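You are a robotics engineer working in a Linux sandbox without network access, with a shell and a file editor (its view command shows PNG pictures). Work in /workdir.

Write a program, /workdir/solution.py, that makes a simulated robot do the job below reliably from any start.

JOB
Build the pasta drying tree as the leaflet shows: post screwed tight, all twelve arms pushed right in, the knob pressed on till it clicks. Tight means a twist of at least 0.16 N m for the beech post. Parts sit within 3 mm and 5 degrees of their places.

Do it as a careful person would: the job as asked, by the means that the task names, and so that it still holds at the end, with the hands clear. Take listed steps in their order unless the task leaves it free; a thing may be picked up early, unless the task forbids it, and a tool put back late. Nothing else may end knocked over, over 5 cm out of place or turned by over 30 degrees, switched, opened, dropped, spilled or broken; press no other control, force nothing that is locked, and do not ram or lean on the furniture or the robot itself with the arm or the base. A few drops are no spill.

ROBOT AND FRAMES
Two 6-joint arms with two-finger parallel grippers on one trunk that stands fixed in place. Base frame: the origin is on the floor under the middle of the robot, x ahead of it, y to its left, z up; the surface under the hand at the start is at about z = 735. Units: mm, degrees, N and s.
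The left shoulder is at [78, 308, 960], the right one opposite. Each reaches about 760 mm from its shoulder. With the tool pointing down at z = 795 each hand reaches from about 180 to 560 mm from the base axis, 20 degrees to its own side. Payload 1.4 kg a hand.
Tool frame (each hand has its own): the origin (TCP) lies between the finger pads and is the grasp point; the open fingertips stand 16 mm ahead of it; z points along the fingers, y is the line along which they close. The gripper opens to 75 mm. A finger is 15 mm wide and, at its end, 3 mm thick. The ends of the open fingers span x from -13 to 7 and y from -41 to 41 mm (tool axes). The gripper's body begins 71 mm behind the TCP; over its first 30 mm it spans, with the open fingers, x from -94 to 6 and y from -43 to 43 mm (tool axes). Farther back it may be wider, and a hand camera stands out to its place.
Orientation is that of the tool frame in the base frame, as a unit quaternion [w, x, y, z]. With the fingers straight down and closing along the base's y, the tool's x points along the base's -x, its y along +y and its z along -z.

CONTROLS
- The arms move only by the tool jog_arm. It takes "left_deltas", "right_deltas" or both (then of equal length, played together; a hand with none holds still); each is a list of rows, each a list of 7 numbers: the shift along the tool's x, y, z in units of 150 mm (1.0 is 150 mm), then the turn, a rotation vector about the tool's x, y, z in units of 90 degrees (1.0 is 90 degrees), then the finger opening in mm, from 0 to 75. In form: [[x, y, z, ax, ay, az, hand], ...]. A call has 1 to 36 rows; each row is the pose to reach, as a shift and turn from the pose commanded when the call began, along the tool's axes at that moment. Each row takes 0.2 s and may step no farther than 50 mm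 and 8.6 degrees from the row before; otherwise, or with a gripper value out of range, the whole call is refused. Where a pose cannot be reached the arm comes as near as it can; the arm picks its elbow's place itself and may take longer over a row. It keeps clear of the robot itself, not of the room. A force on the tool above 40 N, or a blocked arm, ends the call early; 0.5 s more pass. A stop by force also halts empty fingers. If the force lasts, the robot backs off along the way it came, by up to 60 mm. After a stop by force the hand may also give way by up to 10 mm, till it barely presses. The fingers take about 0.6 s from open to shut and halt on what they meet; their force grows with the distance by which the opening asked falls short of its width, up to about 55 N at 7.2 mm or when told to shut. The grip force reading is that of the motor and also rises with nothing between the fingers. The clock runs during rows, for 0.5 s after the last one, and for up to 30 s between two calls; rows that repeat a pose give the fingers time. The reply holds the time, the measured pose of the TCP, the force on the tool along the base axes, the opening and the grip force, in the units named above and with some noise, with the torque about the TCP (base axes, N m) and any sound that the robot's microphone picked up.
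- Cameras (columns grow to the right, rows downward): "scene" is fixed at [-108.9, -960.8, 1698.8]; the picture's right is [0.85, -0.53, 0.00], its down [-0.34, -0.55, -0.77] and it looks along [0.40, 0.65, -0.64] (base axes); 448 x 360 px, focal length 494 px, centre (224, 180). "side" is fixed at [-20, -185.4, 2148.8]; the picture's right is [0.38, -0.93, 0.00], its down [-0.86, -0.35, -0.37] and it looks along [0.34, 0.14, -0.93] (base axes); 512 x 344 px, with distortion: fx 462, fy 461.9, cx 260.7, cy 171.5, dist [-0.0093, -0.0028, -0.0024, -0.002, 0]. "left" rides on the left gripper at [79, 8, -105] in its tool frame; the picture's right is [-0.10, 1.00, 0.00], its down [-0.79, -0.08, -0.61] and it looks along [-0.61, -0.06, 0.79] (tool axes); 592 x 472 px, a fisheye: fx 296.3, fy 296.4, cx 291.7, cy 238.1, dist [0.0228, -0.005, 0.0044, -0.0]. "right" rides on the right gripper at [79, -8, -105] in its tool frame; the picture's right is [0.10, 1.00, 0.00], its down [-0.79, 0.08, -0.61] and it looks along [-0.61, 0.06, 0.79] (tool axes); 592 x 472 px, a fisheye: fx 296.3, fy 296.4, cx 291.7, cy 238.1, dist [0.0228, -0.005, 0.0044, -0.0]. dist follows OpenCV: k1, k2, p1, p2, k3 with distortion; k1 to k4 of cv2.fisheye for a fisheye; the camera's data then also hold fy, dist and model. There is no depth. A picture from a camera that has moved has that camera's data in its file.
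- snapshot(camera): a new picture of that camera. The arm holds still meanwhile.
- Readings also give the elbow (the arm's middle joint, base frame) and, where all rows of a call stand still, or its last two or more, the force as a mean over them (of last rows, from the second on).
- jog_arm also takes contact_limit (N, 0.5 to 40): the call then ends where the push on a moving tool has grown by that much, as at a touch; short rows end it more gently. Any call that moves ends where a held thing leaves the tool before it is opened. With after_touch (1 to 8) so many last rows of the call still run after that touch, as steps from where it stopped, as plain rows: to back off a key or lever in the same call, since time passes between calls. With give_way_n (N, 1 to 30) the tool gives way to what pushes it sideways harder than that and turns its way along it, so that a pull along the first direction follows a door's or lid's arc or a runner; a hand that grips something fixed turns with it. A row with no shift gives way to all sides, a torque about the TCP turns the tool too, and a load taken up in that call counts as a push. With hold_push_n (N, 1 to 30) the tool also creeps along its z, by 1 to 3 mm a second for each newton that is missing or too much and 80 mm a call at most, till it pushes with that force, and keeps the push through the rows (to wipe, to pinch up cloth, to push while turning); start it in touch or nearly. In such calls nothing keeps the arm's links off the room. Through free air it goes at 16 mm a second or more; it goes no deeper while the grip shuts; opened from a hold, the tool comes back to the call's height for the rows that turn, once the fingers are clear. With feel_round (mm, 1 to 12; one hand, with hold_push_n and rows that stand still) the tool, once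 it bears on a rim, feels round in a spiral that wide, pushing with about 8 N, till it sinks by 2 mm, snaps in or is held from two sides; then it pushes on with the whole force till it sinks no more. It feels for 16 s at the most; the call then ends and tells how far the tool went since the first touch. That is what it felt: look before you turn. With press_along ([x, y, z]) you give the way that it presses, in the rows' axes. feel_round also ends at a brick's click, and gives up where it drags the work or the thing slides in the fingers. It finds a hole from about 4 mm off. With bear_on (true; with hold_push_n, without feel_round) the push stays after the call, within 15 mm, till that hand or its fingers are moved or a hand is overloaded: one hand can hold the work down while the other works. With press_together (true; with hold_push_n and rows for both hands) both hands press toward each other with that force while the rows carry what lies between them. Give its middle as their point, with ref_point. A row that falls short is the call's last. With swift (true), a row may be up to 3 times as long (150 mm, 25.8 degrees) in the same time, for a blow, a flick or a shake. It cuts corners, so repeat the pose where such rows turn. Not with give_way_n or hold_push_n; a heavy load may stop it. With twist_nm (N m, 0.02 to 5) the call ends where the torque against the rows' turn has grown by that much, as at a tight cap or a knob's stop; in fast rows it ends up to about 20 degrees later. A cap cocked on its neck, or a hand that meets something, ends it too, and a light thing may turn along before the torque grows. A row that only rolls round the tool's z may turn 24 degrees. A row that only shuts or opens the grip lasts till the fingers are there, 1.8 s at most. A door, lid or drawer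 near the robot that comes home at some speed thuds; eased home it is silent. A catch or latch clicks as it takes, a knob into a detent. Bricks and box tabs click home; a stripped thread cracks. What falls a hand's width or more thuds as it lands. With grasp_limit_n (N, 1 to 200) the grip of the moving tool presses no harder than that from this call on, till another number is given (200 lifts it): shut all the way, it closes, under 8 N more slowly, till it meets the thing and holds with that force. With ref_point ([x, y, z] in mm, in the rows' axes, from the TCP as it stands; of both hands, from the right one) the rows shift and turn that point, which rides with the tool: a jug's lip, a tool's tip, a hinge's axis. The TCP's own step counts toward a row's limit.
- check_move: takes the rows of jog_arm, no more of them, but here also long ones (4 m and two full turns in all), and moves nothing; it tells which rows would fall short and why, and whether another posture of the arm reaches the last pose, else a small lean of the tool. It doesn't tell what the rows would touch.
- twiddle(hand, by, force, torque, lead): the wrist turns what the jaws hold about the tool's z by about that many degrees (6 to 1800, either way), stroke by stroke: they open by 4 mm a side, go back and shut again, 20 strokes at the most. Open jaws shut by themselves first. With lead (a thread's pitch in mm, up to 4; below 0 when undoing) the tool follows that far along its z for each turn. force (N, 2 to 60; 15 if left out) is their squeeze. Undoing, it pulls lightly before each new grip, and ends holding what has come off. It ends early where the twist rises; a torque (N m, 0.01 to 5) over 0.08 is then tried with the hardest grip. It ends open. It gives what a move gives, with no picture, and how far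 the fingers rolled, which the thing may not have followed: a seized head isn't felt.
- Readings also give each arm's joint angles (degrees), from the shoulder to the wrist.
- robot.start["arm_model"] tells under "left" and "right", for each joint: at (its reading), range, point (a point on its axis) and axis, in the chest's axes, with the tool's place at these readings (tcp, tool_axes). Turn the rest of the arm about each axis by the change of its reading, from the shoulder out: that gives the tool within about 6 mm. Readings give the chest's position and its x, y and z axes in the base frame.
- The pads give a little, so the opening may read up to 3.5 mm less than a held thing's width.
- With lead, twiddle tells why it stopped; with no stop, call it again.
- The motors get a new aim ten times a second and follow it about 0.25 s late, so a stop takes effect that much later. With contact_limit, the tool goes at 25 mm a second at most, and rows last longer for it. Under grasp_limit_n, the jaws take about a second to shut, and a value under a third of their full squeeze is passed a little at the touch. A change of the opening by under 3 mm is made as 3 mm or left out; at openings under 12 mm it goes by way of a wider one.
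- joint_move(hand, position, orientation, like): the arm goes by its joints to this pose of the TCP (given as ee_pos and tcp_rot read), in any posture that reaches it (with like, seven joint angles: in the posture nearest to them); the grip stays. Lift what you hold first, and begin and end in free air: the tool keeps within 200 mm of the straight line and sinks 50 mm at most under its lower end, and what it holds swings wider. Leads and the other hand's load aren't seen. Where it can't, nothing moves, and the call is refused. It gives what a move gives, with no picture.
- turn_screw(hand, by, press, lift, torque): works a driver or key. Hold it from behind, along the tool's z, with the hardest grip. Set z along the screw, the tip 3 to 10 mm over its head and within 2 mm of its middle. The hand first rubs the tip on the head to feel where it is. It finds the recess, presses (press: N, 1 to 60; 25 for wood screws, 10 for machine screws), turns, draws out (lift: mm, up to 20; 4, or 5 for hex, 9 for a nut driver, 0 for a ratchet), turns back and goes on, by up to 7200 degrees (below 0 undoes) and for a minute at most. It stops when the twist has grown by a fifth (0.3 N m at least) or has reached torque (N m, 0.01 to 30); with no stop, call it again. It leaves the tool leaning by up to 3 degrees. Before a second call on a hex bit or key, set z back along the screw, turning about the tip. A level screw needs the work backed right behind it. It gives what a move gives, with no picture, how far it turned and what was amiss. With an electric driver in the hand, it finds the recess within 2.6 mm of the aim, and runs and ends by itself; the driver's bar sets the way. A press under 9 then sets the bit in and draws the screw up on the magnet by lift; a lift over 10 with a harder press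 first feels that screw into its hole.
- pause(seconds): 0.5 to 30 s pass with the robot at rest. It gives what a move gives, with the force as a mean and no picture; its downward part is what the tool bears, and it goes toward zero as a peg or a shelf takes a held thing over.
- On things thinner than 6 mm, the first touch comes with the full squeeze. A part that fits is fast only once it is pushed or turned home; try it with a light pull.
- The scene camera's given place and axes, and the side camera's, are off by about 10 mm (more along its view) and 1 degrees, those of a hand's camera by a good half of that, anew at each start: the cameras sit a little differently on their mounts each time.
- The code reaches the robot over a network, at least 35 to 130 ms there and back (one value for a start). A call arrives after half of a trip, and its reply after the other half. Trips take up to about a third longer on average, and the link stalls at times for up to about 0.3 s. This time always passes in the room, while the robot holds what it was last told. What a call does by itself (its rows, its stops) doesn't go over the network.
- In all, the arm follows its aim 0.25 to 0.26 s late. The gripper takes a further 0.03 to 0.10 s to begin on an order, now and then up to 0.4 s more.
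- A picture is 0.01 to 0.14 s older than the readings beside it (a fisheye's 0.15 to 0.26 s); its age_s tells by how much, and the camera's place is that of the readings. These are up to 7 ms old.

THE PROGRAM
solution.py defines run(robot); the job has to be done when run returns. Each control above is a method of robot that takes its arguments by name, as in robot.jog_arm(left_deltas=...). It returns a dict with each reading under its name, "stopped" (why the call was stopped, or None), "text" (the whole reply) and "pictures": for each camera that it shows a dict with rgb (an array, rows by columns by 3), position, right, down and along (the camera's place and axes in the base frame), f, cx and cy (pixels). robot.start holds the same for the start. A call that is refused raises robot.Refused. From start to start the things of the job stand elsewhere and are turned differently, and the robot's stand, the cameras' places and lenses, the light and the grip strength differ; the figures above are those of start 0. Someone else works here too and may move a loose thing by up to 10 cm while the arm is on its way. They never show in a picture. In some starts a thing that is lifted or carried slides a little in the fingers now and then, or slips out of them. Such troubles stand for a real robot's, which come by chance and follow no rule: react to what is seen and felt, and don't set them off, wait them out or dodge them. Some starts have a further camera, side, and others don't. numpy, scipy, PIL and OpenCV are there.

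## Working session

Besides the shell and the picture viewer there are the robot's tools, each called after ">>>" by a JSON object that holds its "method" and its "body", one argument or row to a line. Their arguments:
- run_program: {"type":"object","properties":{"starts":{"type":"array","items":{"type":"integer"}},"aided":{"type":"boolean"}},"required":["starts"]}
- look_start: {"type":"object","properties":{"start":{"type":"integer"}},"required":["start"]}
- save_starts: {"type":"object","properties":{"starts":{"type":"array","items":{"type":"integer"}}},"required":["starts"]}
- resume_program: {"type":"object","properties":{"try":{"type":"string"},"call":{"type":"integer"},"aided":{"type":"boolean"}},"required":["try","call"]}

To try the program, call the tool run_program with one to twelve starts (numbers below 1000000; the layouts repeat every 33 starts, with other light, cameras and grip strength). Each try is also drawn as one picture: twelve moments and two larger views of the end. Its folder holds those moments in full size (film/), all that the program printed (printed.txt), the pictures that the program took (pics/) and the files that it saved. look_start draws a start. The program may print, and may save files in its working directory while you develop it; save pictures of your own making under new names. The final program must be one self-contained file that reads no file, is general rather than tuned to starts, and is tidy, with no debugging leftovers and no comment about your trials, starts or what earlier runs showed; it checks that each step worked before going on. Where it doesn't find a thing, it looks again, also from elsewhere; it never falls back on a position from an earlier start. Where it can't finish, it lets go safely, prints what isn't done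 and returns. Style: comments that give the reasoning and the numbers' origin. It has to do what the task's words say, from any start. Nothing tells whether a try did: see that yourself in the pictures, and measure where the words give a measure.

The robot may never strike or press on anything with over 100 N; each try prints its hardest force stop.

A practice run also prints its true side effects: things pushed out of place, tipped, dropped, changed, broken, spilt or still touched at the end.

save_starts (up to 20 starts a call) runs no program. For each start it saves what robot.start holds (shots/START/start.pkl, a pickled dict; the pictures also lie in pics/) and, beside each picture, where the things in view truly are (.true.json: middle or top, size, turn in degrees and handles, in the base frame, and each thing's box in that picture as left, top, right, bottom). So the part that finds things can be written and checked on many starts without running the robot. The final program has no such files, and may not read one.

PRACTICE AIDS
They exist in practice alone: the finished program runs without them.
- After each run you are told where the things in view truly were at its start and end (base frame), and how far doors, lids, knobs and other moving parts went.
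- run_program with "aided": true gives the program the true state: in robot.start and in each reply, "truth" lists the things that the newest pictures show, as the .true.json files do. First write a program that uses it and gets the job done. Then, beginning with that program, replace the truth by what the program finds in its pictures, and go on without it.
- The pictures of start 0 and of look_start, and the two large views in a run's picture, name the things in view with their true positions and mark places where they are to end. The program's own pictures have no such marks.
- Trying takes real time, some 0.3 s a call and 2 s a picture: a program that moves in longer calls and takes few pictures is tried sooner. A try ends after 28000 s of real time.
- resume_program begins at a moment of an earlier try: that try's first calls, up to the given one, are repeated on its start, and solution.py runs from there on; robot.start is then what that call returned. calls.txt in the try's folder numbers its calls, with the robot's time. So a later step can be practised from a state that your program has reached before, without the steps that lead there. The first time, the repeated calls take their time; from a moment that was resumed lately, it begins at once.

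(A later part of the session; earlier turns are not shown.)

```bash
cd /workdir && cat src/dev_head.py src/dev_tail.py build.py replay.py e1.py fakebot.py mont.py; ls runs/008_start3/pics
```

```text
# ---- development only ----
DBG = dict(file=None, n=0, draw=None)
np.set_printoptions(precision=2, suppress=True, linewidth=220, legacy='1.25')
def dbg(*a):
    if DBG['file']: print(f"[{DBG['n']}]", *[round(float(x), 2) if isinstance(x, (float, np.floating)) else x for x in a], file=DBG['file'], flush=True)
def dbg_see(view, thing, uv, fits, share, change, maha, res):
    dbg(f'  see {view.arm.name[0]} {thing.name} n={len(uv)} share={share:.2f} m={maha:.0f} res={np.median(abs(res[fits])) if fits.any() else 0:.2f}', change)
    if DBG['draw']: DBG['draw'](view, thing, uv, fits)
def dbg_play(rig, moves, reply, count, options):
    for arm in moves:
        dbg(f'play {arm.name[0]} rows={count} t={reply["time_s"]} at', place(arm.tool()).round(1), 'lag', gap(arm.tool(), arm.tool(arm.told)).round(1), 'F', arm.force, 'w', arm.width, options or '', reply['stopped'] or '', [(k, v) for k, v in reply.items() if not k.startswith(('left_', 'right_', 'chest', 'left j', 'right j')) and k not in ('stopped', 'text', 'time_s', 'pictures', 'truth')] or '')
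import pickle as _pickle, io as _io, zlib as _zlib, base64 as _b64
class _Pk(_pickle.Pickler):
    def persistent_id(s, o):
        if isinstance(o, type) and globals().get(o.__name__) is o and o.__module__ == Thing.__module__: return o.__name__
        if o is DBG.get('robot'): return '_robot'
class _Un(_pickle.Unpickler):
    def persistent_load(s, k): return DBG['robot'] if k == '_robot' else globals()[k]
def checkpoint(job, tag):
    b = _io.BytesIO(); _Pk(b).dump(job); open(f'ck_{DBG["n"]}_{tag}.bin', 'wb').write(_zlib.compress(b.getvalue())); dbg('CHECKPOINT', tag)
def restore(data):
    return _Un(_io.BytesIO(_zlib.decompress(data))).load()


# ---- development wrapper ----
import json as _json, time as _time, traceback as _tb
class _Rec:
    def __init__(s, robot):
        s._r = robot; s.Refused = robot.Refused; s.start = robot.start; s.t0 = _time.time()
        s._f = open('calls.jsonl', 'w'); s._w('start', {}, robot.start)
    def _w(s, name, kw, r):
        d = {k: v for k, v in r.items() if k != 'pictures'}
        d['pictures'] = {c: {k: v for k, v in p.items() if k != 'rgb'} for c, p in r.get('pictures', {}).items()}
        s._f.write(_json.dumps(dict(n=DBG['n'], name=name, kw=kw, r=d, real=round(_time.time() - s.t0, 1)), default=lambda o: o.tolist()) + '\n'); s._f.flush()
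        if name == 'snapshot' and r.get('truth'):
            th = r['truth']; th = th['things'] if isinstance(th, dict) else th
            dbg('TRUTH', [(t['name'][-4:], *t['centre'], t['yaw'], t['tilt']) for t in th if t['name'] in ('marble foot', 'beech post', 'red top knob') or t['centre'][2] > 770])
    def __getattr__(s, name):
        if name.startswith('__'): raise AttributeError(name)
        def call(**kw):
            DBG['n'] += 1
            try: r = getattr(s._r, name)(**kw)
            except s.Refused as e:
                s._w(name, kw, {'refused': str(e)}); raise
            s._w(name, kw, r); return r
        return call
_run = run
def run(robot):
    DBG['file'] = open('dbg.txt', 'w'); DBG['n'] = globals().get('FIRST_CALL', 0); DBG['robot'] = rec = _Rec(robot)
    try:
        job = restore(_b64.b64decode(STATE)) if 'STATE' in globals() else None
        if 'experiment' in globals(): experiment(job or Job(rec))
        elif job: job.finish()
        else: _run(rec)
    except Exception:
        dbg(_tb.format_exc()); print(_tb.format_exc()[-500:])
"""build.py [final] [exp=file.py] [ck=path.bin] [out=path]"""
import sys,re,base64,glob
a=dict(x.split('=') if '=' in x else (x,1) for x in sys.argv[1:])
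P=[open(f).read() for f in sorted(glob.glob('/workdir/src/p[0-9]_*.py'))]
if 'final' in a:
    s=''.join(l for l in ''.join(P).splitlines(True) if not l.rstrip().endswith('#D'))
else:
    s=P[0]+open('/workdir/src/dev_head.py').read()+''.join(P[1:])
    if 'exp' in a: s+='\n'+open(a['exp']).read()
    if 'ck' in a:
        f=glob.glob(a['ck'])[0]; n=int(f.split('ck_')[-1].split('_')[0]); s+=f'\nSTATE="{base64.b64encode(open(f,"rb").read()).decode()}"\nFIRST_CALL={n}\n'; print(f,n)
    s+=open('/workdir/src/dev_tail.py').read()
compile(s,'solution.py','exec'); open(a.get('out','/workdir/solution.py'),'w').write(s)
"""replay.py rundir [exp=..] [ck=..]: runs the current sources on a try's recorded replies (draws the fits into v/)"""
import sys,json,glob,subprocess,os,numpy as np,cv2
from PIL import Image
def load(d,extra=()):
    subprocess.run(['python3','/workdir/build.py','out=/tmp/dev_sol.py',*extra],check=True)
    g={'__name__':'sol'}; exec(compile(open('/tmp/dev_sol.py').read(),'/tmp/dev_sol.py','exec'),g); return g
class Done(BaseException): pass
class Fake:
    class Refused(Exception): pass
    def __init__(s,d,first=0):
        s.L=[json.loads(l) for l in open(d+'/calls.jsonl')]; s.P={}
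        for f in sorted(glob.glob(d+'/pics/*t.json')): s.P.setdefault(tuple(json.load(open(f))['position']),[]).append(f[:-5]+'.png')
        s.start=s.L[0]['r']; s.L=[l for l in s.L[1:] if l['n']>first]
    def __getattr__(s,name):
        if name.startswith('__'): raise AttributeError(name)
        def call(**kw):
            if not s.L or s.L[0]['name']!=name: raise Done(f'{name} vs {s.L[0]["name"] if s.L else None}')
            r=s.L.pop(0)['r']
            for c,p in r.get('pictures',{}).items():
                fs=s.P[tuple(p['position'])]; p['rgb']=np.array(Image.open(fs.pop(0) if len(fs)>1 else fs[0]).convert('RGB'))
            return r
        return call
def drawer(g,tag=''):
    D={}
    def draw(v,t,uv,fits):
        n=getattr(v,'n',None) or g['DBG']['n']; v.n=n
        if n not in D: D[n]=cv2.resize(v.rgb.astype(np.uint8),None,fx=2,fy=2,interpolation=cv2.INTER_CUBIC)
        for q,f in zip(uv,fits): cv2.circle(D[n],tuple((q*2+.5).round().astype(int)),1,(0,60,255) if f else (255,0,255),-1)
    g['DBG']['draw']=draw
    return lambda:[Image.fromarray(im).save(f'/workdir/v/r{tag}{n}.png') for n,im in D.items()]
if __name__=='__main__':
    d=os.path.abspath(glob.glob(sys.argv[1])[0]); g=load(d,sys.argv[2:]); os.makedirs('/tmp/rp',exist_ok=True); os.chdir('/tmp/rp'); save=drawer(g)
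    try: g['run'](Fake(d,g.get('FIRST_CALL',0)))
    except Done as e: print('replay ended:',e)
    save()
def arc(job, arm, centre, angle, sink=0.0, start=None):
    T = arm.tool(arm.told if start is None else start)
    return np.array([arm.reading_for(shifted(swung(T, centre, t * angle * Z), -t * sink * Z)) for t in np.linspace(0, 1, 2 + int(abs(angle) / 5))])
def experiment(job):
    job.finish()
    arm = job.worker; helper = job.other(arm); c = place(job.foot.pose)
    job.play({helper: job.rows(helper, job.line(helper, backed(helper.tool(), 90)), STEADY)})
    for k in range(6):
        dbg('stroke', k)
        job.play({arm: job.rows(arm, arc(job, arm, c, -90), 40)})
        dbg('torque', job.reply[arm.name + '_wrist_torque'])
        job.robot.snapshot(camera=helper.name)
        job.play({arm: job.still(arm, 2, 62) + job.rows(arm, arc(job, arm, c, 90), 60, 62) })
        job.squeeze({arm: 0})
        checkpoint(job, f'stroke{k}')
"""plans on recorded survey pictures with a perfect arm, to catch plain errors"""
from replay import *
import pickle
class Plain:
    class Refused(Exception): pass
    def __init__(s,g,d):
        s.g=g; s.start=json.loads(open(d+'/calls.jsonl').readline())['r']; s.start['pictures']={}; s.F=sorted(glob.glob(d+'/pics/*.png'))[4:12]; s.t=0; s.T={}; s.w={'left':75,'right':75}
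        for h in s.w: w=s.start[h+'_tcp_rot']; s.T[h]=g['frame'](g['Rotation'].from_quat(w[1:]+w[:1]).as_matrix(),s.start[h+'_ee_pos'])
    def snapshot(s,camera):
        if not s.F: raise Done('no more pictures')
        f=s.F.pop(0); p=json.load(open(f[:-4]+'.json')); p['rgb']=np.array(Image.open(f).convert('RGB')); return dict(pictures={camera:p})
    def jog_arm(s,**kw):
        g=s.g; r=dict(stopped=None)
        for h in s.w:
            if h+'_deltas' in kw:
                x=np.array(kw[h+'_deltas'][-1]); s.T[h]=s.T[h]@g['frame'](g['rot'](x[3:6]*90),x[:3]*150); s.w[h]=x[6]; n=len(kw[h+'_deltas'])
            q=g['Rotation'].from_matrix(s.T[h][:3,:3]).as_quat(); r.update({h+'_ee_pos':s.T[h][:3,3].tolist(),h+'_tcp_rot':[q[3],*q[:3]],h+'_gripper_width':s.w[h],h+'_force':[0,0,0]})
        s.t+=.2*n+.5; r['time_s']=s.t; return r
if __name__=='__main__':
    g=load(None); os.makedirs('/tmp/rp',exist_ok=True); os.chdir('/tmp/rp')
    for s in sys.argv[1:]:
        try: g['run'](Plain(g,f'/workdir/runs/007_start{s}'))
        except Done as e: pass
        os.system(f"echo {s}; grep -v '  see' dbg.txt | grep -E 'plan|route|Error' | cut -c1-200; tail -1 dbg.txt | cut -c1-150")
import sys
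from PIL import Image, ImageDraw
# mont.py out cols scale [crop=l,t,r,b] files...
out,cols,sc=sys.argv[1],int(sys.argv[2]),float(sys.argv[3]); fs=sys.argv[4:]; crop=None
if fs[0].startswith('crop='): crop=tuple(map(int,fs[0][5:].split(','))); fs=fs[1:]
ims=[]
for f in fs:
    im=Image.open(f).convert('RGB')
    if crop: im=im.crop(crop)
    im=im.resize((int(im.width*sc),int(im.height*sc)),Image.BICUBIC); ImageDraw.Draw(im).text((4,4),f.split('/')[-1][:-4]+' '+(f.split('/')[1] if f.count('/')>1 else ''),fill=(255,255,0)); ims.append(im)
w=max(i.width for i in ims); h=max(i.height for i in ims)
W=Image.new('RGB',(w*cols,h*((len(ims)+cols-1)//cols)))
for i,im in enumerate(ims): W.paste(im,((i%cols)*w,(i//cols)*h))
W.save(out)
000_left.json
000_left.png
000_right.json
000_right.png
000_scene.json
000_scene.png
000_side.json
000_side.png
002_left.json
002_left.png
003_right.json
003_right.png
005_left.json
005_left.png
006_right.json
006_right.png
009_left.json
009_left.png
010_right.json
010_right.png
012_left.json
012_left.png
013_right.json
013_right.png
016_left.json
016_left.png
020_left.json
020_left.png
024_left.json
024_left.png
025_right.json
025_right.png
031_left.json
031_left.png
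032_right.json
032_right.png
038_left.json
038_left.png
039_right.json
039_right.png
042_left.json
042_left.png
043_right.json
043_right.png
047_right.json
047_right.png
053_right.json
053_right.png
058_right.json
058_right.png
064_right.json
064_right.png
069_right.json
069_right.png
075_right.json
075_right.png
```

```bash
cd /workdir && grep -E 'see . foot' runs/008_start3/dbg.txt | cut -c1-200; python3 replay.py runs/008_start3 exp=e1.py; ls v/r*.png; for s in 5 6; do grep -E 'TRUTH|post o|plan' runs/008_start$s/dbg.txt | tail -n +8| cut -c1-150; done
```

```text
[12]   see l foot n=52 share=0.67 m=58 res=0.27 [ 14.45 -13.57 -10.03   1.05   1.03   0.02  -0.47]
[12]   see r foot n=56 share=0.91 m=75 res=0.17 [-18.42  22.55  -0.47   0.43   0.66   1.2   -0.17]
[12]   see l foot n=65 share=0.71 m=34 res=0.25 [-7.82 10.99 -8.72  0.99  1.04  0.16 -0.16]
[12]   see r foot n=69 share=0.88 m=68 res=0.18 [-14.72  18.65  -1.42   0.67   0.73   1.02   0.  ]
[12]   see l foot n=41 share=0.59 m=39 res=0.13 [-9.01 -1.79 -5.47  0.62  0.53 -0.44 -0.51]
[12]   see r foot n=42 share=0.69 m=75 res=0.12 [-14.06  18.47   2.38   0.81   0.66   0.96  -0.36]
[12]   see l foot n=45 share=0.34 m=27 res=0.24 [-4.97  4.05 -1.78  0.1   0.21 -0.01 -0.06]
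[12]   see r foot n=55 share=0.13 m=13 res=0.56 [-1.3   4.85  0.58  0.05  0.    0.01  0.09]
[12]   see l foot n=58 share=0.74 m=176 res=0.42 [-7.35 13.75 -3.86  0.42  0.62 -0.02 -0.49]
[12]   see r foot n=69 share=0.12 m=25 res=0.39 [-2.51  6.45  0.55  0.07  0.02  0.01  0.1 ]
[12]   see l foot n=35 share=0.71 m=79 res=0.23 [-8.65  1.11 -4.96  0.74  0.28 -0.42 -0.62]
[12]   see r foot n=50 share=0.14 m=10 res=0.59 [-1.17  3.64  0.88  0.07 -0.01  0.01  0.11]
[14]   see l foot n=49 share=0.39 m=22 res=0.47 [ 1.4   6.16 -1.08  0.03  0.09  0.02 -0.1 ]
[22]   see r foot n=74 share=0.43 m=69 res=0.21 [-9.88 13.43  5.66  1.64  1.32 -0.02  0.03]
[28]   see r foot n=77 share=0.08 m=12 res=0.22 [-0.23  2.2   3.63  0.42 -0.15 -0.07  0.05]
[34]   see r foot n=77 share=0.08 m=13 res=0.34 [ 0.48  2.32  3.69  0.36 -0.22 -0.04  0.05]
[38]   see r foot n=74 share=0.42 m=104 res=0.31 [-7.46 12.4   5.3   1.38  1.01 -0.2   0.06]
v/r11.png
v/r12.png
v/r14.png
v/r18.png
v/r2.png
v/r21.png
v/r22.png
v/r27.png
v/r28.png
v/r3.png
v/r33.png
v/r34.png
v/r37.png
v/r38.png
v/r5.png
v/r6.png
v/r8.png
v/r9.png
[12] TRUTH [('foot', 428.0, 3.0, 752.0, 0.0, 0), ('post', 309.0, 168.0, 872.0, -103.0, 0), ('knob', 281.0, -80.0, 757.0, -117.0, 0)]
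[12] post plan [(68.94305235978517, 'right', (80, 18, 0, 100, 10.570935970889018, 28.091524208764714))]
[14] TRUTH [('foot', 428.0, 3.0, 752.0, 0.0, 0), ('post', 309.0, 168.0, 872.0, -103.0, 0), ('knob', 281.0, -80.0, 757.0, -117.0, 0)]
[18] TRUTH [('foot', 428.0, 3.0, 752.0, 0.0, 0), ('post', 309.0, 166.0, 911.0, -103.0, 2), ('knob', 281.0, -80.0, 757.0, -117.0, 0)]
[21] TRUTH [('foot', 428.0, 3.0, 752.0, 0.0, 0), ('post', 430.0, 2.0, 902.0, -121.0, 2), ('knob', 281.0, -80.0, 757.0, -117.0, 0)]
[22] TRUTH [('foot', 428.0, 3.0, 752.0, 0.0, 0), ('post', 430.0, 2.0, 902.0, -121.0, 2), ('knob', 281.0, -80.0, 757.0, -117.0, 0)]
[22] post off [ 2.01  7.52 -2.56 -0.48 -1.86  0.01]
[27] TRUTH [('foot', 428.0, 3.0, 752.0, 0.0, 0), ('post', 430.0, 10.0, 898.0, -122.0, 2), ('knob', 281.0, -80.0, 757.0, -117.0, 0)]
[28] TRUTH [('foot', 428.0, 3.0, 752.0, 0.0, 0), ('post', 430.0, 10.0, 898.0, -122.0, 2), ('knob', 281.0, -80.0, 757.0, -117.0, 0)]
[28] post off [-2.35 -0.48 -1.   -0.1  -0.14  0.  ]
[33] TRUTH [('foot', 428.0, 3.0, 752.0, 0.0, 0), ('post', 428.0, 11.0, 895.0, -122.0, 2), ('knob', 281.0, -80.0, 757.0, -117.0, 0)]
[34] TRUTH [('foot', 428.0, 3.0, 752.0, 0.0, 0), ('post', 428.0, 11.0, 895.0, -122.0, 2), ('knob', 281.0, -80.0, 757.0, -117.0, 0)]
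[34] post off [ 1.31 -0.85  1.61  0.18 -0.84  0.  ]
[39] post over foot [ 1.24  2.6  36.89]
[40] post over foot [ 0.9   7.57 35.94]
[41] post over foot [ 0.83 11.69 35.11]
[42] TRUTH [('foot', 428.0, 3.0, 752.0, 0.0, 0), ('post', 427.0, 17.0, 895.0, -120.0, 4), ('knob', 281.0, -80.0, 757.0, -117.0, 0)]
[43] TRUTH [('foot', 428.0, 3.0, 752.0, 0.0, 0), ('post', 427.0, 17.0, 895.0, -120.0, 4), ('knob', 281.0, -80.0, 757.0, -117.0, 0)]
[43] post over foot [ 2.61 12.61 35.59]
[46] TRUTH [('foot', 428.0, 3.0, 752.0, 0.0, 0), ('post', 441.0, 17.0, 894.0, -166.0, 7), ('knob', 281.0, -80.0, 757.0, -117.0, 0)]
[50] TRUTH [('foot', 428.0, 3.0, 752.0, 0.0, 0), ('post', 542.0, 111.0, 770.0, 126.0, 97), ('knob', 281.0, -80.0, 757.0, -117.0, 0)]
[54] TRUTH [('foot', 428.0, 3.0, 752.0, 0.0, 0), ('post', 542.0, 111.0, 770.0, 126.0, 97), ('knob', 281.0, -80.0, 757.0, -117.0, 0)]
[58] TRUTH [('foot', 428.0, 3.0, 752.0, 0.0, 0), ('post', 542.0, 111.0, 770.0, 126.0, 97), ('knob', 281.0, -80.0, 757.0, -117.0, 0)]
[62] TRUTH [('foot', 428.0, 3.0, 752.0, 0.0, 0), ('post', 542.0, 111.0, 770.0, 126.0, 97), ('knob', 281.0, -80.0, 757.0, -117.0, 0)]
[66] TRUTH [('foot', 428.0, 3.0, 752.0, 0.0, 0), ('post', 542.0, 111.0, 770.0, 126.0, 97), ('knob', 281.0, -80.0, 757.0, -117.0, 0)]
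[12] TRUTH [('foot', 386.0, 37.0, 752.0, 96.0, 0), ('post', 319.0, 168.0, 766.0, 18.0, 95), ('knob', 320.0, -104.0, 751.0, -24.0, 88)]
[12] post plan [(76.17526997497504, 'left', (80, 18, 0, 100, 6.029221587152961, 22.066232742636686))]
[14] TRUTH [('foot', 386.0, 37.0, 752.0, 96.0, 0), ('post', 319.0, 168.0, 766.0, 18.0, 95), ('knob', 320.0, -104.0, 751.0, -24.0, 88)]
[18] TRUTH [('foot', 386.0, 37.0, 752.0, 96.0, 0), ('post', 324.0, 171.0, 766.0, 75.0, 95), ('knob', 320.0, -104.0, 751.0, -24.0, 88)]
[21] TRUTH [('foot', 386.0, 37.0, 752.0, 96.0, 0), ('post', 320.0, 130.0, 757.0, -86.0, 90), ('knob', 320.0, -104.0, 751.0, -24.0, 88)]
[22] TRUTH [('foot', 386.0, 37.0, 752.0, 96.0, 0), ('post', 320.0, 130.0, 757.0, -86.0, 90), ('knob', 320.0, -104.0, 751.0, -24.0, 88)]
[22] post off [  5.53  -1.   -10.85  -0.88  -1.54   0.01]
[27] TRUTH [('foot', 386.0, 37.0, 752.0, 96.0, 0), ('post', 320.0, 130.0, 757.0, -86.0, 90), ('knob', 320.0, -104.0, 751.0, -24.0, 88)]
[28] TRUTH [('foot', 386.0, 37.0, 752.0, 96.0, 0), ('post', 320.0, 130.0, 757.0, -86.0, 90), ('knob', 320.0, -104.0, 751.0, -24.0, 88)]
[28] post off [-0.78 -2.76 -0.95 -0.34 -0.36  0.  ]
[33] TRUTH [('foot', 386.0, 37.0, 752.0, 96.0, 0), ('post', 320.0, 130.0, 757.0, -86.0, 90), ('knob', 320.0, -104.0, 751.0, -24.0, 88)]
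[34] TRUTH [('foot', 386.0, 37.0, 752.0, 96.0, 0), ('post', 320.0, 130.0, 757.0, -86.0, 90), ('knob', 320.0, -104.0, 751.0, -24.0, 88)]
[34] post off [ 0.03 -1.08 -0.24  0.1  -0.07 -0.  ]
[39] post over foot [-0.62  0.15 31.67]
[40] post over foot [-0.37  1.46 23.46]
[41] post over foot [-0.42  1.16 17.68]
[42] TRUTH [('foot', 386.0, 37.0, 752.0, 96.0, 0), ('post', 320.0, 130.0, 757.0, -86.0, 90), ('knob', 320.0, -104.0, 751.0, -24.0, 88)]
[43] TRUTH [('foot', 386.0, 37.0, 752.0, 96.0, 0), ('post', 320.0, 130.0, 757.0, -86.0, 90), ('knob', 320.0, -104.0, 751.0, -24.0, 88)]
[43] post over foot [-1.3   2.21 16.82]
[46] TRUTH [('foot', 386.0, 37.0, 752.0, 96.0, 0), ('post', 438.0, 184.0, 757.0, -104.0, 90), ('knob', 320.0, -104.0, 751.0, -24.0, 88)]
[50] TRUTH [('foot', 386.0, 37.0, 752.0, 96.0, 0), ('post', 438.0, 185.0, 757.0, -104.0, 90), ('knob', 320.0, -104.0, 751.0, -24.0, 88)]
[54] TRUTH [('foot', 386.0, 37.0, 752.0, 96.0, 0), ('post', 438.0, 185.0, 757.0, -104.0, 90), ('knob', 320.0, -104.0, 751.0, -24.0, 88)]
[58] TRUTH [('foot', 386.0, 37.0, 752.0, 96.0, 0), ('post', 438.0, 185.0, 757.0, -104.0, 90), ('knob', 320.0, -104.0, 751.0, -24.0, 88)]
[62] TRUTH [('foot', 386.0, 37.0, 752.0, 96.0, 0), ('post', 438.0, 185.0, 757.0, -104.0, 90), ('knob', 320.0, -104.0, 751.0, -24.0, 88)]
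[66] TRUTH [('foot', 386.0, 37.0, 752.0, 96.0, 0), ('post', 438.0, 185.0, 757.0, -104.0, 90), ('knob', 320.0, -104.0, 751.0, -24.0, 88)]
```

```bash
cd /workdir && grep -E 'see|rack|foot ' runs/008_start3/dbg.txt | grep -v TRUTH | cut -c1-130 | head -110
```

```text
[2]   see l fingers n=69 share=0.98 m=3 res=0.09 [ 0.5  -0.89  1.35 -0.21  0.37  0.24  0.06]
[3]   see r fingers n=68 share=0.99 m=3 res=0.09 [ 4.76 -0.72 -2.1   0.14  0.35 -0.2   0.04]
[5]   see l fingers n=71 share=0.98 m=0 res=0.08 [-0.02 -0.04  0.03 -0.03 -0.02  0.02  0.04]
[6]   see r fingers n=67 share=1.00 m=0 res=0.07 [0.01 0.   0.02 0.04 0.02 0.02 0.03]
[8]   see l fingers n=71 share=0.97 m=0 res=0.08 [ 0.   -0.01 -0.    0.03  0.01  0.01  0.04]
[9]   see r fingers n=71 share=0.99 m=0 res=0.07 [-0.04 -0.    0.06 -0.05 -0.01 -0.06  0.01]
[11]   see l fingers n=70 share=0.99 m=0 res=0.09 [ 0.   -0.03 -0.06  0.   -0.01  0.03  0.05]
[12]   see r fingers n=71 share=0.97 m=0 res=0.08 [-0.03 -0.01  0.06 -0.   -0.04 -0.04  0.02]
[12] rack 1 [0.73, 0.76, 0.71, 0.83] [501. 363.   0.] -26
[12]   see l rack n=394 share=0.98 m=4 res=0.15 [ 4.89 -1.87 -5.47  0.11  2.92 -0.47 -0.2 ]
[12]   see l rack n=344 share=0.97 m=4 res=0.16 [-0.4  -6.55 -0.64  0.12  0.29  0.4  -0.07]
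[12]   see l rack n=301 share=0.99 m=5 res=0.12 [-7.07 -4.91 -5.77 -0.83  0.25 -0.07 -0.06]
[12]   see l rack n=351 share=1.00 m=2 res=0.16 [-1.53  2.01 -0.86 -0.03  0.03  0.12 -0.03]
[12] rack -1 [0.78, 0.73, 0.22, 0.74] [ 330. -294.    0.] -6
[12]   see r rack n=399 share=0.98 m=1 res=0.17 [-0.21 -0.78 -0.   -0.18  0.58 -0.67 -0.33]
[12]   see r rack n=99 share=1.00 m=3 res=0.11 [10.74  0.84  2.01 -0.34 -0.86 -0.28  0.13]
[12]   see r rack n=376 share=0.94 m=4 res=0.16 [-2.08 -3.3  -0.54 -0.26 -0.2  -0.17 -0.13]
[12]   see r rack n=394 share=0.97 m=1 res=0.16 [ 1.2   0.7   0.21  0.1  -0.37  0.11 -0.06]
[12]   see l rack n=344 share=0.96 m=1 res=0.16 [ 1.05 -0.62  0.45  0.07  0.    0.06 -0.01]
[12]   see l rack n=17 share=0.88 m=11 res=0.33 [13.09 -7.7   4.54 -0.33 -0.01 -0.12 -0.24]
[12]   see r rack n=131 share=0.97 m=4 res=0.12 [-0.69  0.4   1.6   0.13 -0.24  0.01 -0.23]
[12]   see r rack n=399 share=0.98 m=0 res=0.19 [-0.04 -0.47  0.    0.01  0.08  0.01 -0.01]
[12]   see l rack n=351 share=1.00 m=1 res=0.17 [-0.97  1.54 -0.36  0.04  0.    0.11  0.02]
[12]   see r rack n=376 share=0.94 m=1 res=0.14 [-0.82 -0.91  0.1  -0.13  0.04 -0.1  -0.03]
[12]   see l rack n=300 share=0.98 m=0 res=0.12 [ 0.21 -0.33 -0.38 -0.07 -0.03  0.04  0.02]
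[12]   see l rack n=288 share=0.72 m=17 res=0.23 [-0.49  0.15  4.61 -0.46 -0.18 -0.09 -0.4 ]
[12]   see r rack n=252 share=0.97 m=3 res=0.20 [ 0.1   0.15  1.55  0.02 -0.16  0.01 -0.18]
[12]   see r rack n=98 share=1.00 m=3 res=0.14 [-0.53  0.83 -0.28  0.01  0.04 -0.05  0.19]
[12]   see l rack n=394 share=0.98 m=2 res=0.19 [ 0.46  0.3   0.66  0.1  -0.05 -0.14  0.11]
[12]   see r rack n=198 share=0.74 m=1 res=0.13 [ 1.6  -0.54 -0.   -0.06 -0.17 -0.09 -0.09]
[12]   see r rack n=394 share=0.97 m=2 res=0.17 [-0.1   0.84 -0.03 -0.   -0.01  0.04  0.01]
[12] foot 1.24 [468. -15.   0.]
[12]   see l foot n=52 share=0.67 m=58 res=0.27 [ 14.45 -13.57 -10.03   1.05   1.03   0.02  -0.47]
[12]   see r foot n=56 share=0.91 m=75 res=0.17 [-18.42  22.55  -0.47   0.43   0.66   1.2   -0.17]
[12]   see l foot n=65 share=0.71 m=34 res=0.25 [-7.82 10.99 -8.72  0.99  1.04  0.16 -0.16]
[12]   see r foot n=69 share=0.88 m=68 res=0.18 [-14.72  18.65  -1.42   0.67   0.73   1.02   0.  ]
[12]   see l foot n=41 share=0.59 m=39 res=0.13 [-9.01 -1.79 -5.47  0.62  0.53 -0.44 -0.51]
[12]   see r foot n=42 share=0.69 m=75 res=0.12 [-14.06  18.47   2.38   0.81   0.66   0.96  -0.36]
[12]   see l post n=78 share=0.95 m=10 res=0.16 [ 2.54  5.48  2.36 -0.07  1.06 -1.89  0.36]
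[12]   see r post n=74 share=0.84 m=10 res=0.13 [-0.78 -0.32 -3.21  0.11 -1.4   1.43  0.22]
[12]   see l post n=55 share=0.98 m=13 res=0.14 [-3.82 -0.6   1.12 -0.08  0.23 -0.02  0.39]
[12]   see r post n=79 share=0.99 m=8 res=0.17 [-3.5   2.39 -0.77 -0.07  0.21  0.39  0.25]
[12]   see l post n=58 share=0.91 m=8 res=0.18 [-1.22  0.36 -1.92  0.52 -0.41 -0.4   0.21]
[12]   see r post n=30 share=0.77 m=1 res=0.16 [-1.96  1.42  1.    0.11  0.17  0.1  -0.06]
[12]   see l post n=155 share=0.95 m=5 res=0.22 [ 0.4  -0.28  1.7   4.26  0.23  0.01  0.21]
[12]   see r post n=141 share=0.91 m=5 res=0.16 [-3.37  0.25 -0.72  0.4   0.38  0.35  0.19]
[12]   see l post n=127 share=0.97 m=2 res=0.25 [ 0.24 -0.92  1.19 -0.35 -0.02  0.03  0.14]
[12]   see r post n=147 share=0.96 m=2 res=0.19 [-1.26  0.09 -0.05  0.12  0.18  0.15  0.12]
[12]   see l post n=100 share=0.93 m=6 res=0.20 [-0.15  0.61 -1.47  0.07 -0.36 -0.29  0.21]
[12]   see r post n=44 share=0.80 m=1 res=0.17 [-0.65  0.4  -0.06  0.01  0.01  0.07 -0.08]
[12]   see l knob n=26 share=0.95 m=1 res=0.14 [ 1.82  0.92 -0.65  2.36 -1.53 -3.54 -0.02]
[12]   see r knob n=28 share=0.99 m=3 res=0.10 [-3.4   1.56  0.17 -1.03  1.01 -0.57 -0.06]
[12]   see l knob n=30 share=0.99 m=1 res=0.13 [ 1.22  0.09 -0.71  0.35 -0.35  0.09 -0.06]
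[12]   see r knob n=28 share=0.96 m=1 res=0.10 [-0.68  1.41  0.07 -0.09  0.22 -0.09 -0.09]
[12]   see r knob n=27 share=0.95 m=0 res=0.13 [-0.62 -0.09 -0.06 -0.02  0.06  0.01 -0.02]
[12]   see l rack n=344 share=0.96 m=2 res=0.18 [ 1.49 -2.02  0.87 -0.18 -0.15  0.06  0.03]
[12]   see l rack n=18 share=0.89 m=7 res=0.31 [ 1.63 -0.82  2.59 -0.18 -0.03  0.15 -0.22]
[12]   see l foot n=45 share=0.34 m=27 res=0.24 [-4.97  4.05 -1.78  0.1   0.21 -0.01 -0.06]
[12]   see l post n=155 share=0.92 m=13 res=0.23 [-1.51  2.35 -1.34  0.16  0.04 -0.11  0.18]
[12]   see l knob n=26 share=0.92 m=7 res=0.18 [-0.4   2.24 -1.73  0.25 -0.24 -0.03 -0.03]
[12]   see r rack n=131 share=0.97 m=3 res=0.13 [ 0.6  -0.22  0.24  0.04 -0.05 -0.06 -0.22]
[12]   see r rack n=399 share=0.99 m=0 res=0.19 [-0.14 -0.13  0.01  0.02  0.05  0.02 -0.05]
[12]   see r foot n=55 share=0.13 m=13 res=0.56 [-1.3   4.85  0.58  0.05  0.    0.01  0.09]
[12]   see r post n=141 share=0.90 m=6 res=0.17 [-0.82 -0.08 -0.16  0.07  0.    0.07  0.19]
[12]   see r knob n=27 share=0.99 m=1 res=0.12 [-0.29 -0.37 -0.28 -0.13  0.19  0.02 -0.01]
[12]   see l rack n=351 share=1.00 m=2 res=0.17 [-0.95  1.84 -0.42  0.05  0.05  0.17  0.03]
[12]   see r rack n=376 share=0.94 m=1 res=0.15 [-0.79 -1.08  0.04 -0.13  0.07 -0.06 -0.07]
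[12]   see l rack n=300 share=0.98 m=1 res=0.12 [ 0.92 -1.8   0.03 -0.17 -0.13 -0.01  0.03]
[12]   see l rack n=286 share=0.69 m=9 res=0.28 [ 0.14 -0.02  1.56 -0.2  -0.09 -0.02 -0.32]
[12]   see l foot n=58 share=0.74 m=176 res=0.42 [-7.35 13.75 -3.86  0.42  0.62 -0.02 -0.49]
[12]   see l post n=127 share=0.97 m=3 res=0.26 [ 0.31  0.1   0.22 -0.04  0.02  0.01  0.15]
[12]   see l knob n=30 share=0.99 m=1 res=0.15 [ 0.14  0.16 -0.38  0.11 -0.12  0.01 -0.06]
[12]   see r rack n=252 share=0.97 m=3 res=0.23 [ 0.51 -0.13  0.78 -0.   -0.09 -0.02 -0.2 ]
[12]   see r rack n=98 share=1.00 m=2 res=0.13 [-0.33  0.51 -0.26  0.02  0.03 -0.03  0.14]
[12]   see r foot n=69 share=0.12 m=25 res=0.39 [-2.51  6.45  0.55  0.07  0.02  0.01  0.1 ]
[12]   see r post n=147 share=0.96 m=3 res=0.20 [ 0.09 -0.42 -0.04  0.02  0.02  0.03  0.16]
[12]   see r knob n=28 share=0.96 m=2 res=0.09 [ 0.03 -0.39 -0.16 -0.05  0.07 -0.   -0.05]
[12]   see l rack n=394 share=0.98 m=2 res=0.18 [ 0.68  0.04  1.    0.06 -0.1  -0.14  0.09]
[12]   see l foot n=35 share=0.71 m=79 res=0.23 [-8.65  1.11 -4.96  0.74  0.28 -0.42 -0.62]
[12]   see l post n=99 share=0.93 m=6 res=0.18 [ 0.57 -0.95  0.41 -0.1  -0.14  0.06  0.19]
[12]   see r rack n=198 share=0.74 m=1 res=0.14 [ 1.19 -0.67 -0.33 -0.07 -0.11 -0.06 -0.11]
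[12]   see r rack n=394 share=0.97 m=1 res=0.16 [-0.09  0.6  -0.1   0.   -0.    0.02 -0.03]
[12]   see r foot n=50 share=0.14 m=10 res=0.59 [-1.17  3.64  0.88  0.07 -0.01  0.01  0.11]
[12]   see r post n=43 share=0.79 m=2 res=0.21 [-0.21  0.17  0.46  0.01  0.    0.01 -0.01]
[12]   see r knob n=27 share=0.95 m=4 res=0.23 [-0.51 -0.13  0.24 -0.03  0.12  0.01  0.02]
[14]   see l post n=130 share=0.91 m=9 res=0.30 [-0.75  0.25  2.56 -0.26  0.6   0.36 -0.06]
[14]   see l rack n=337 share=0.83 m=24 res=0.28 [-1.04  0.5  -0.79 -0.21 -0.2   0.24 -0.54]
[14]   see l rack n=50 share=0.68 m=22 res=0.50 [ 0.94 -0.07 -1.58  0.18  0.22  0.1  -0.51]
[14]   see l foot n=49 share=0.39 m=22 res=0.47 [ 1.4   6.16 -1.08  0.03  0.09  0.02 -0.1 ]
[14]   see l knob n=54 share=0.94 m=17 res=0.32 [ 0.68  1.08 -0.74 -0.1  -0.08  0.23  0.05]
[18]   see l post n=70 share=0.77 m=6 res=0.15 [-1.04  0.84  1.5  -0.34  0.05 -0.18 -0.16]
[21]   see l post n=46 share=0.57 m=3 res=0.10 [ 0.83  0.35  1.53  0.22 -0.38 -0.07 -0.05]
[22]   see r foot n=74 share=0.43 m=69 res=0.21 [-9.88 13.43  5.66  1.64  1.32 -0.02  0.03]
[22]   see r post n=57 share=0.88 m=5 res=0.31 [-2.24 -1.77  0.82 -0.08  0.06 -0.14  0.18]
[27]   see l post n=41 share=0.61 m=1 res=0.09 [ 0.11  0.04  0.12  0.01  0.06 -0.07 -0.05]
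[28]   see r foot n=77 share=0.08 m=12 res=0.22 [-0.23  2.2   3.63  0.42 -0.15 -0.07  0.05]
[28]   see r post n=56 share=0.90 m=21 res=0.32 [-2.15 -1.75  0.12  0.02  0.05  0.22  0.16]
[33]   see l post n=43 share=0.53 m=1 res=0.12 [-0.01  0.02  0.08 -0.    0.07 -0.04 -0.05]
[34]   see r foot n=77 share=0.08 m=13 res=0.34 [ 0.48  2.32  3.69  0.36 -0.22 -0.04  0.05]
[34]   see r post n=53 share=0.94 m=8 res=0.28 [-0.11 -0.39  0.93  0.03 -0.02  0.24  0.21]
[35] post over foot [ 3.09  0.26 39.21]
[36] post over foot [ 6.07  0.99 38.56]
[37]   see l post n=45 share=0.40 m=10 res=0.34 [-0.53 -0.25 -0.18  0.04  0.1   0.01  0.2 ]
[38]   see r foot n=74 share=0.42 m=104 res=0.31 [-7.46 12.4   5.3   1.38  1.01 -0.2   0.06]
[38]   see r post n=64 share=0.37 m=36 res=0.56 [-1.69  1.56  0.04  0.15  0.57  1.    0.02]
[38] post over foot [ 5.72  1.06 39.14]
```

```bash
cd /workdir && python3 mont.py v/m.png 2 0.7 v/r2.png v/r3.png v/r22.png v/r21.png
```

```text
(no output)
```

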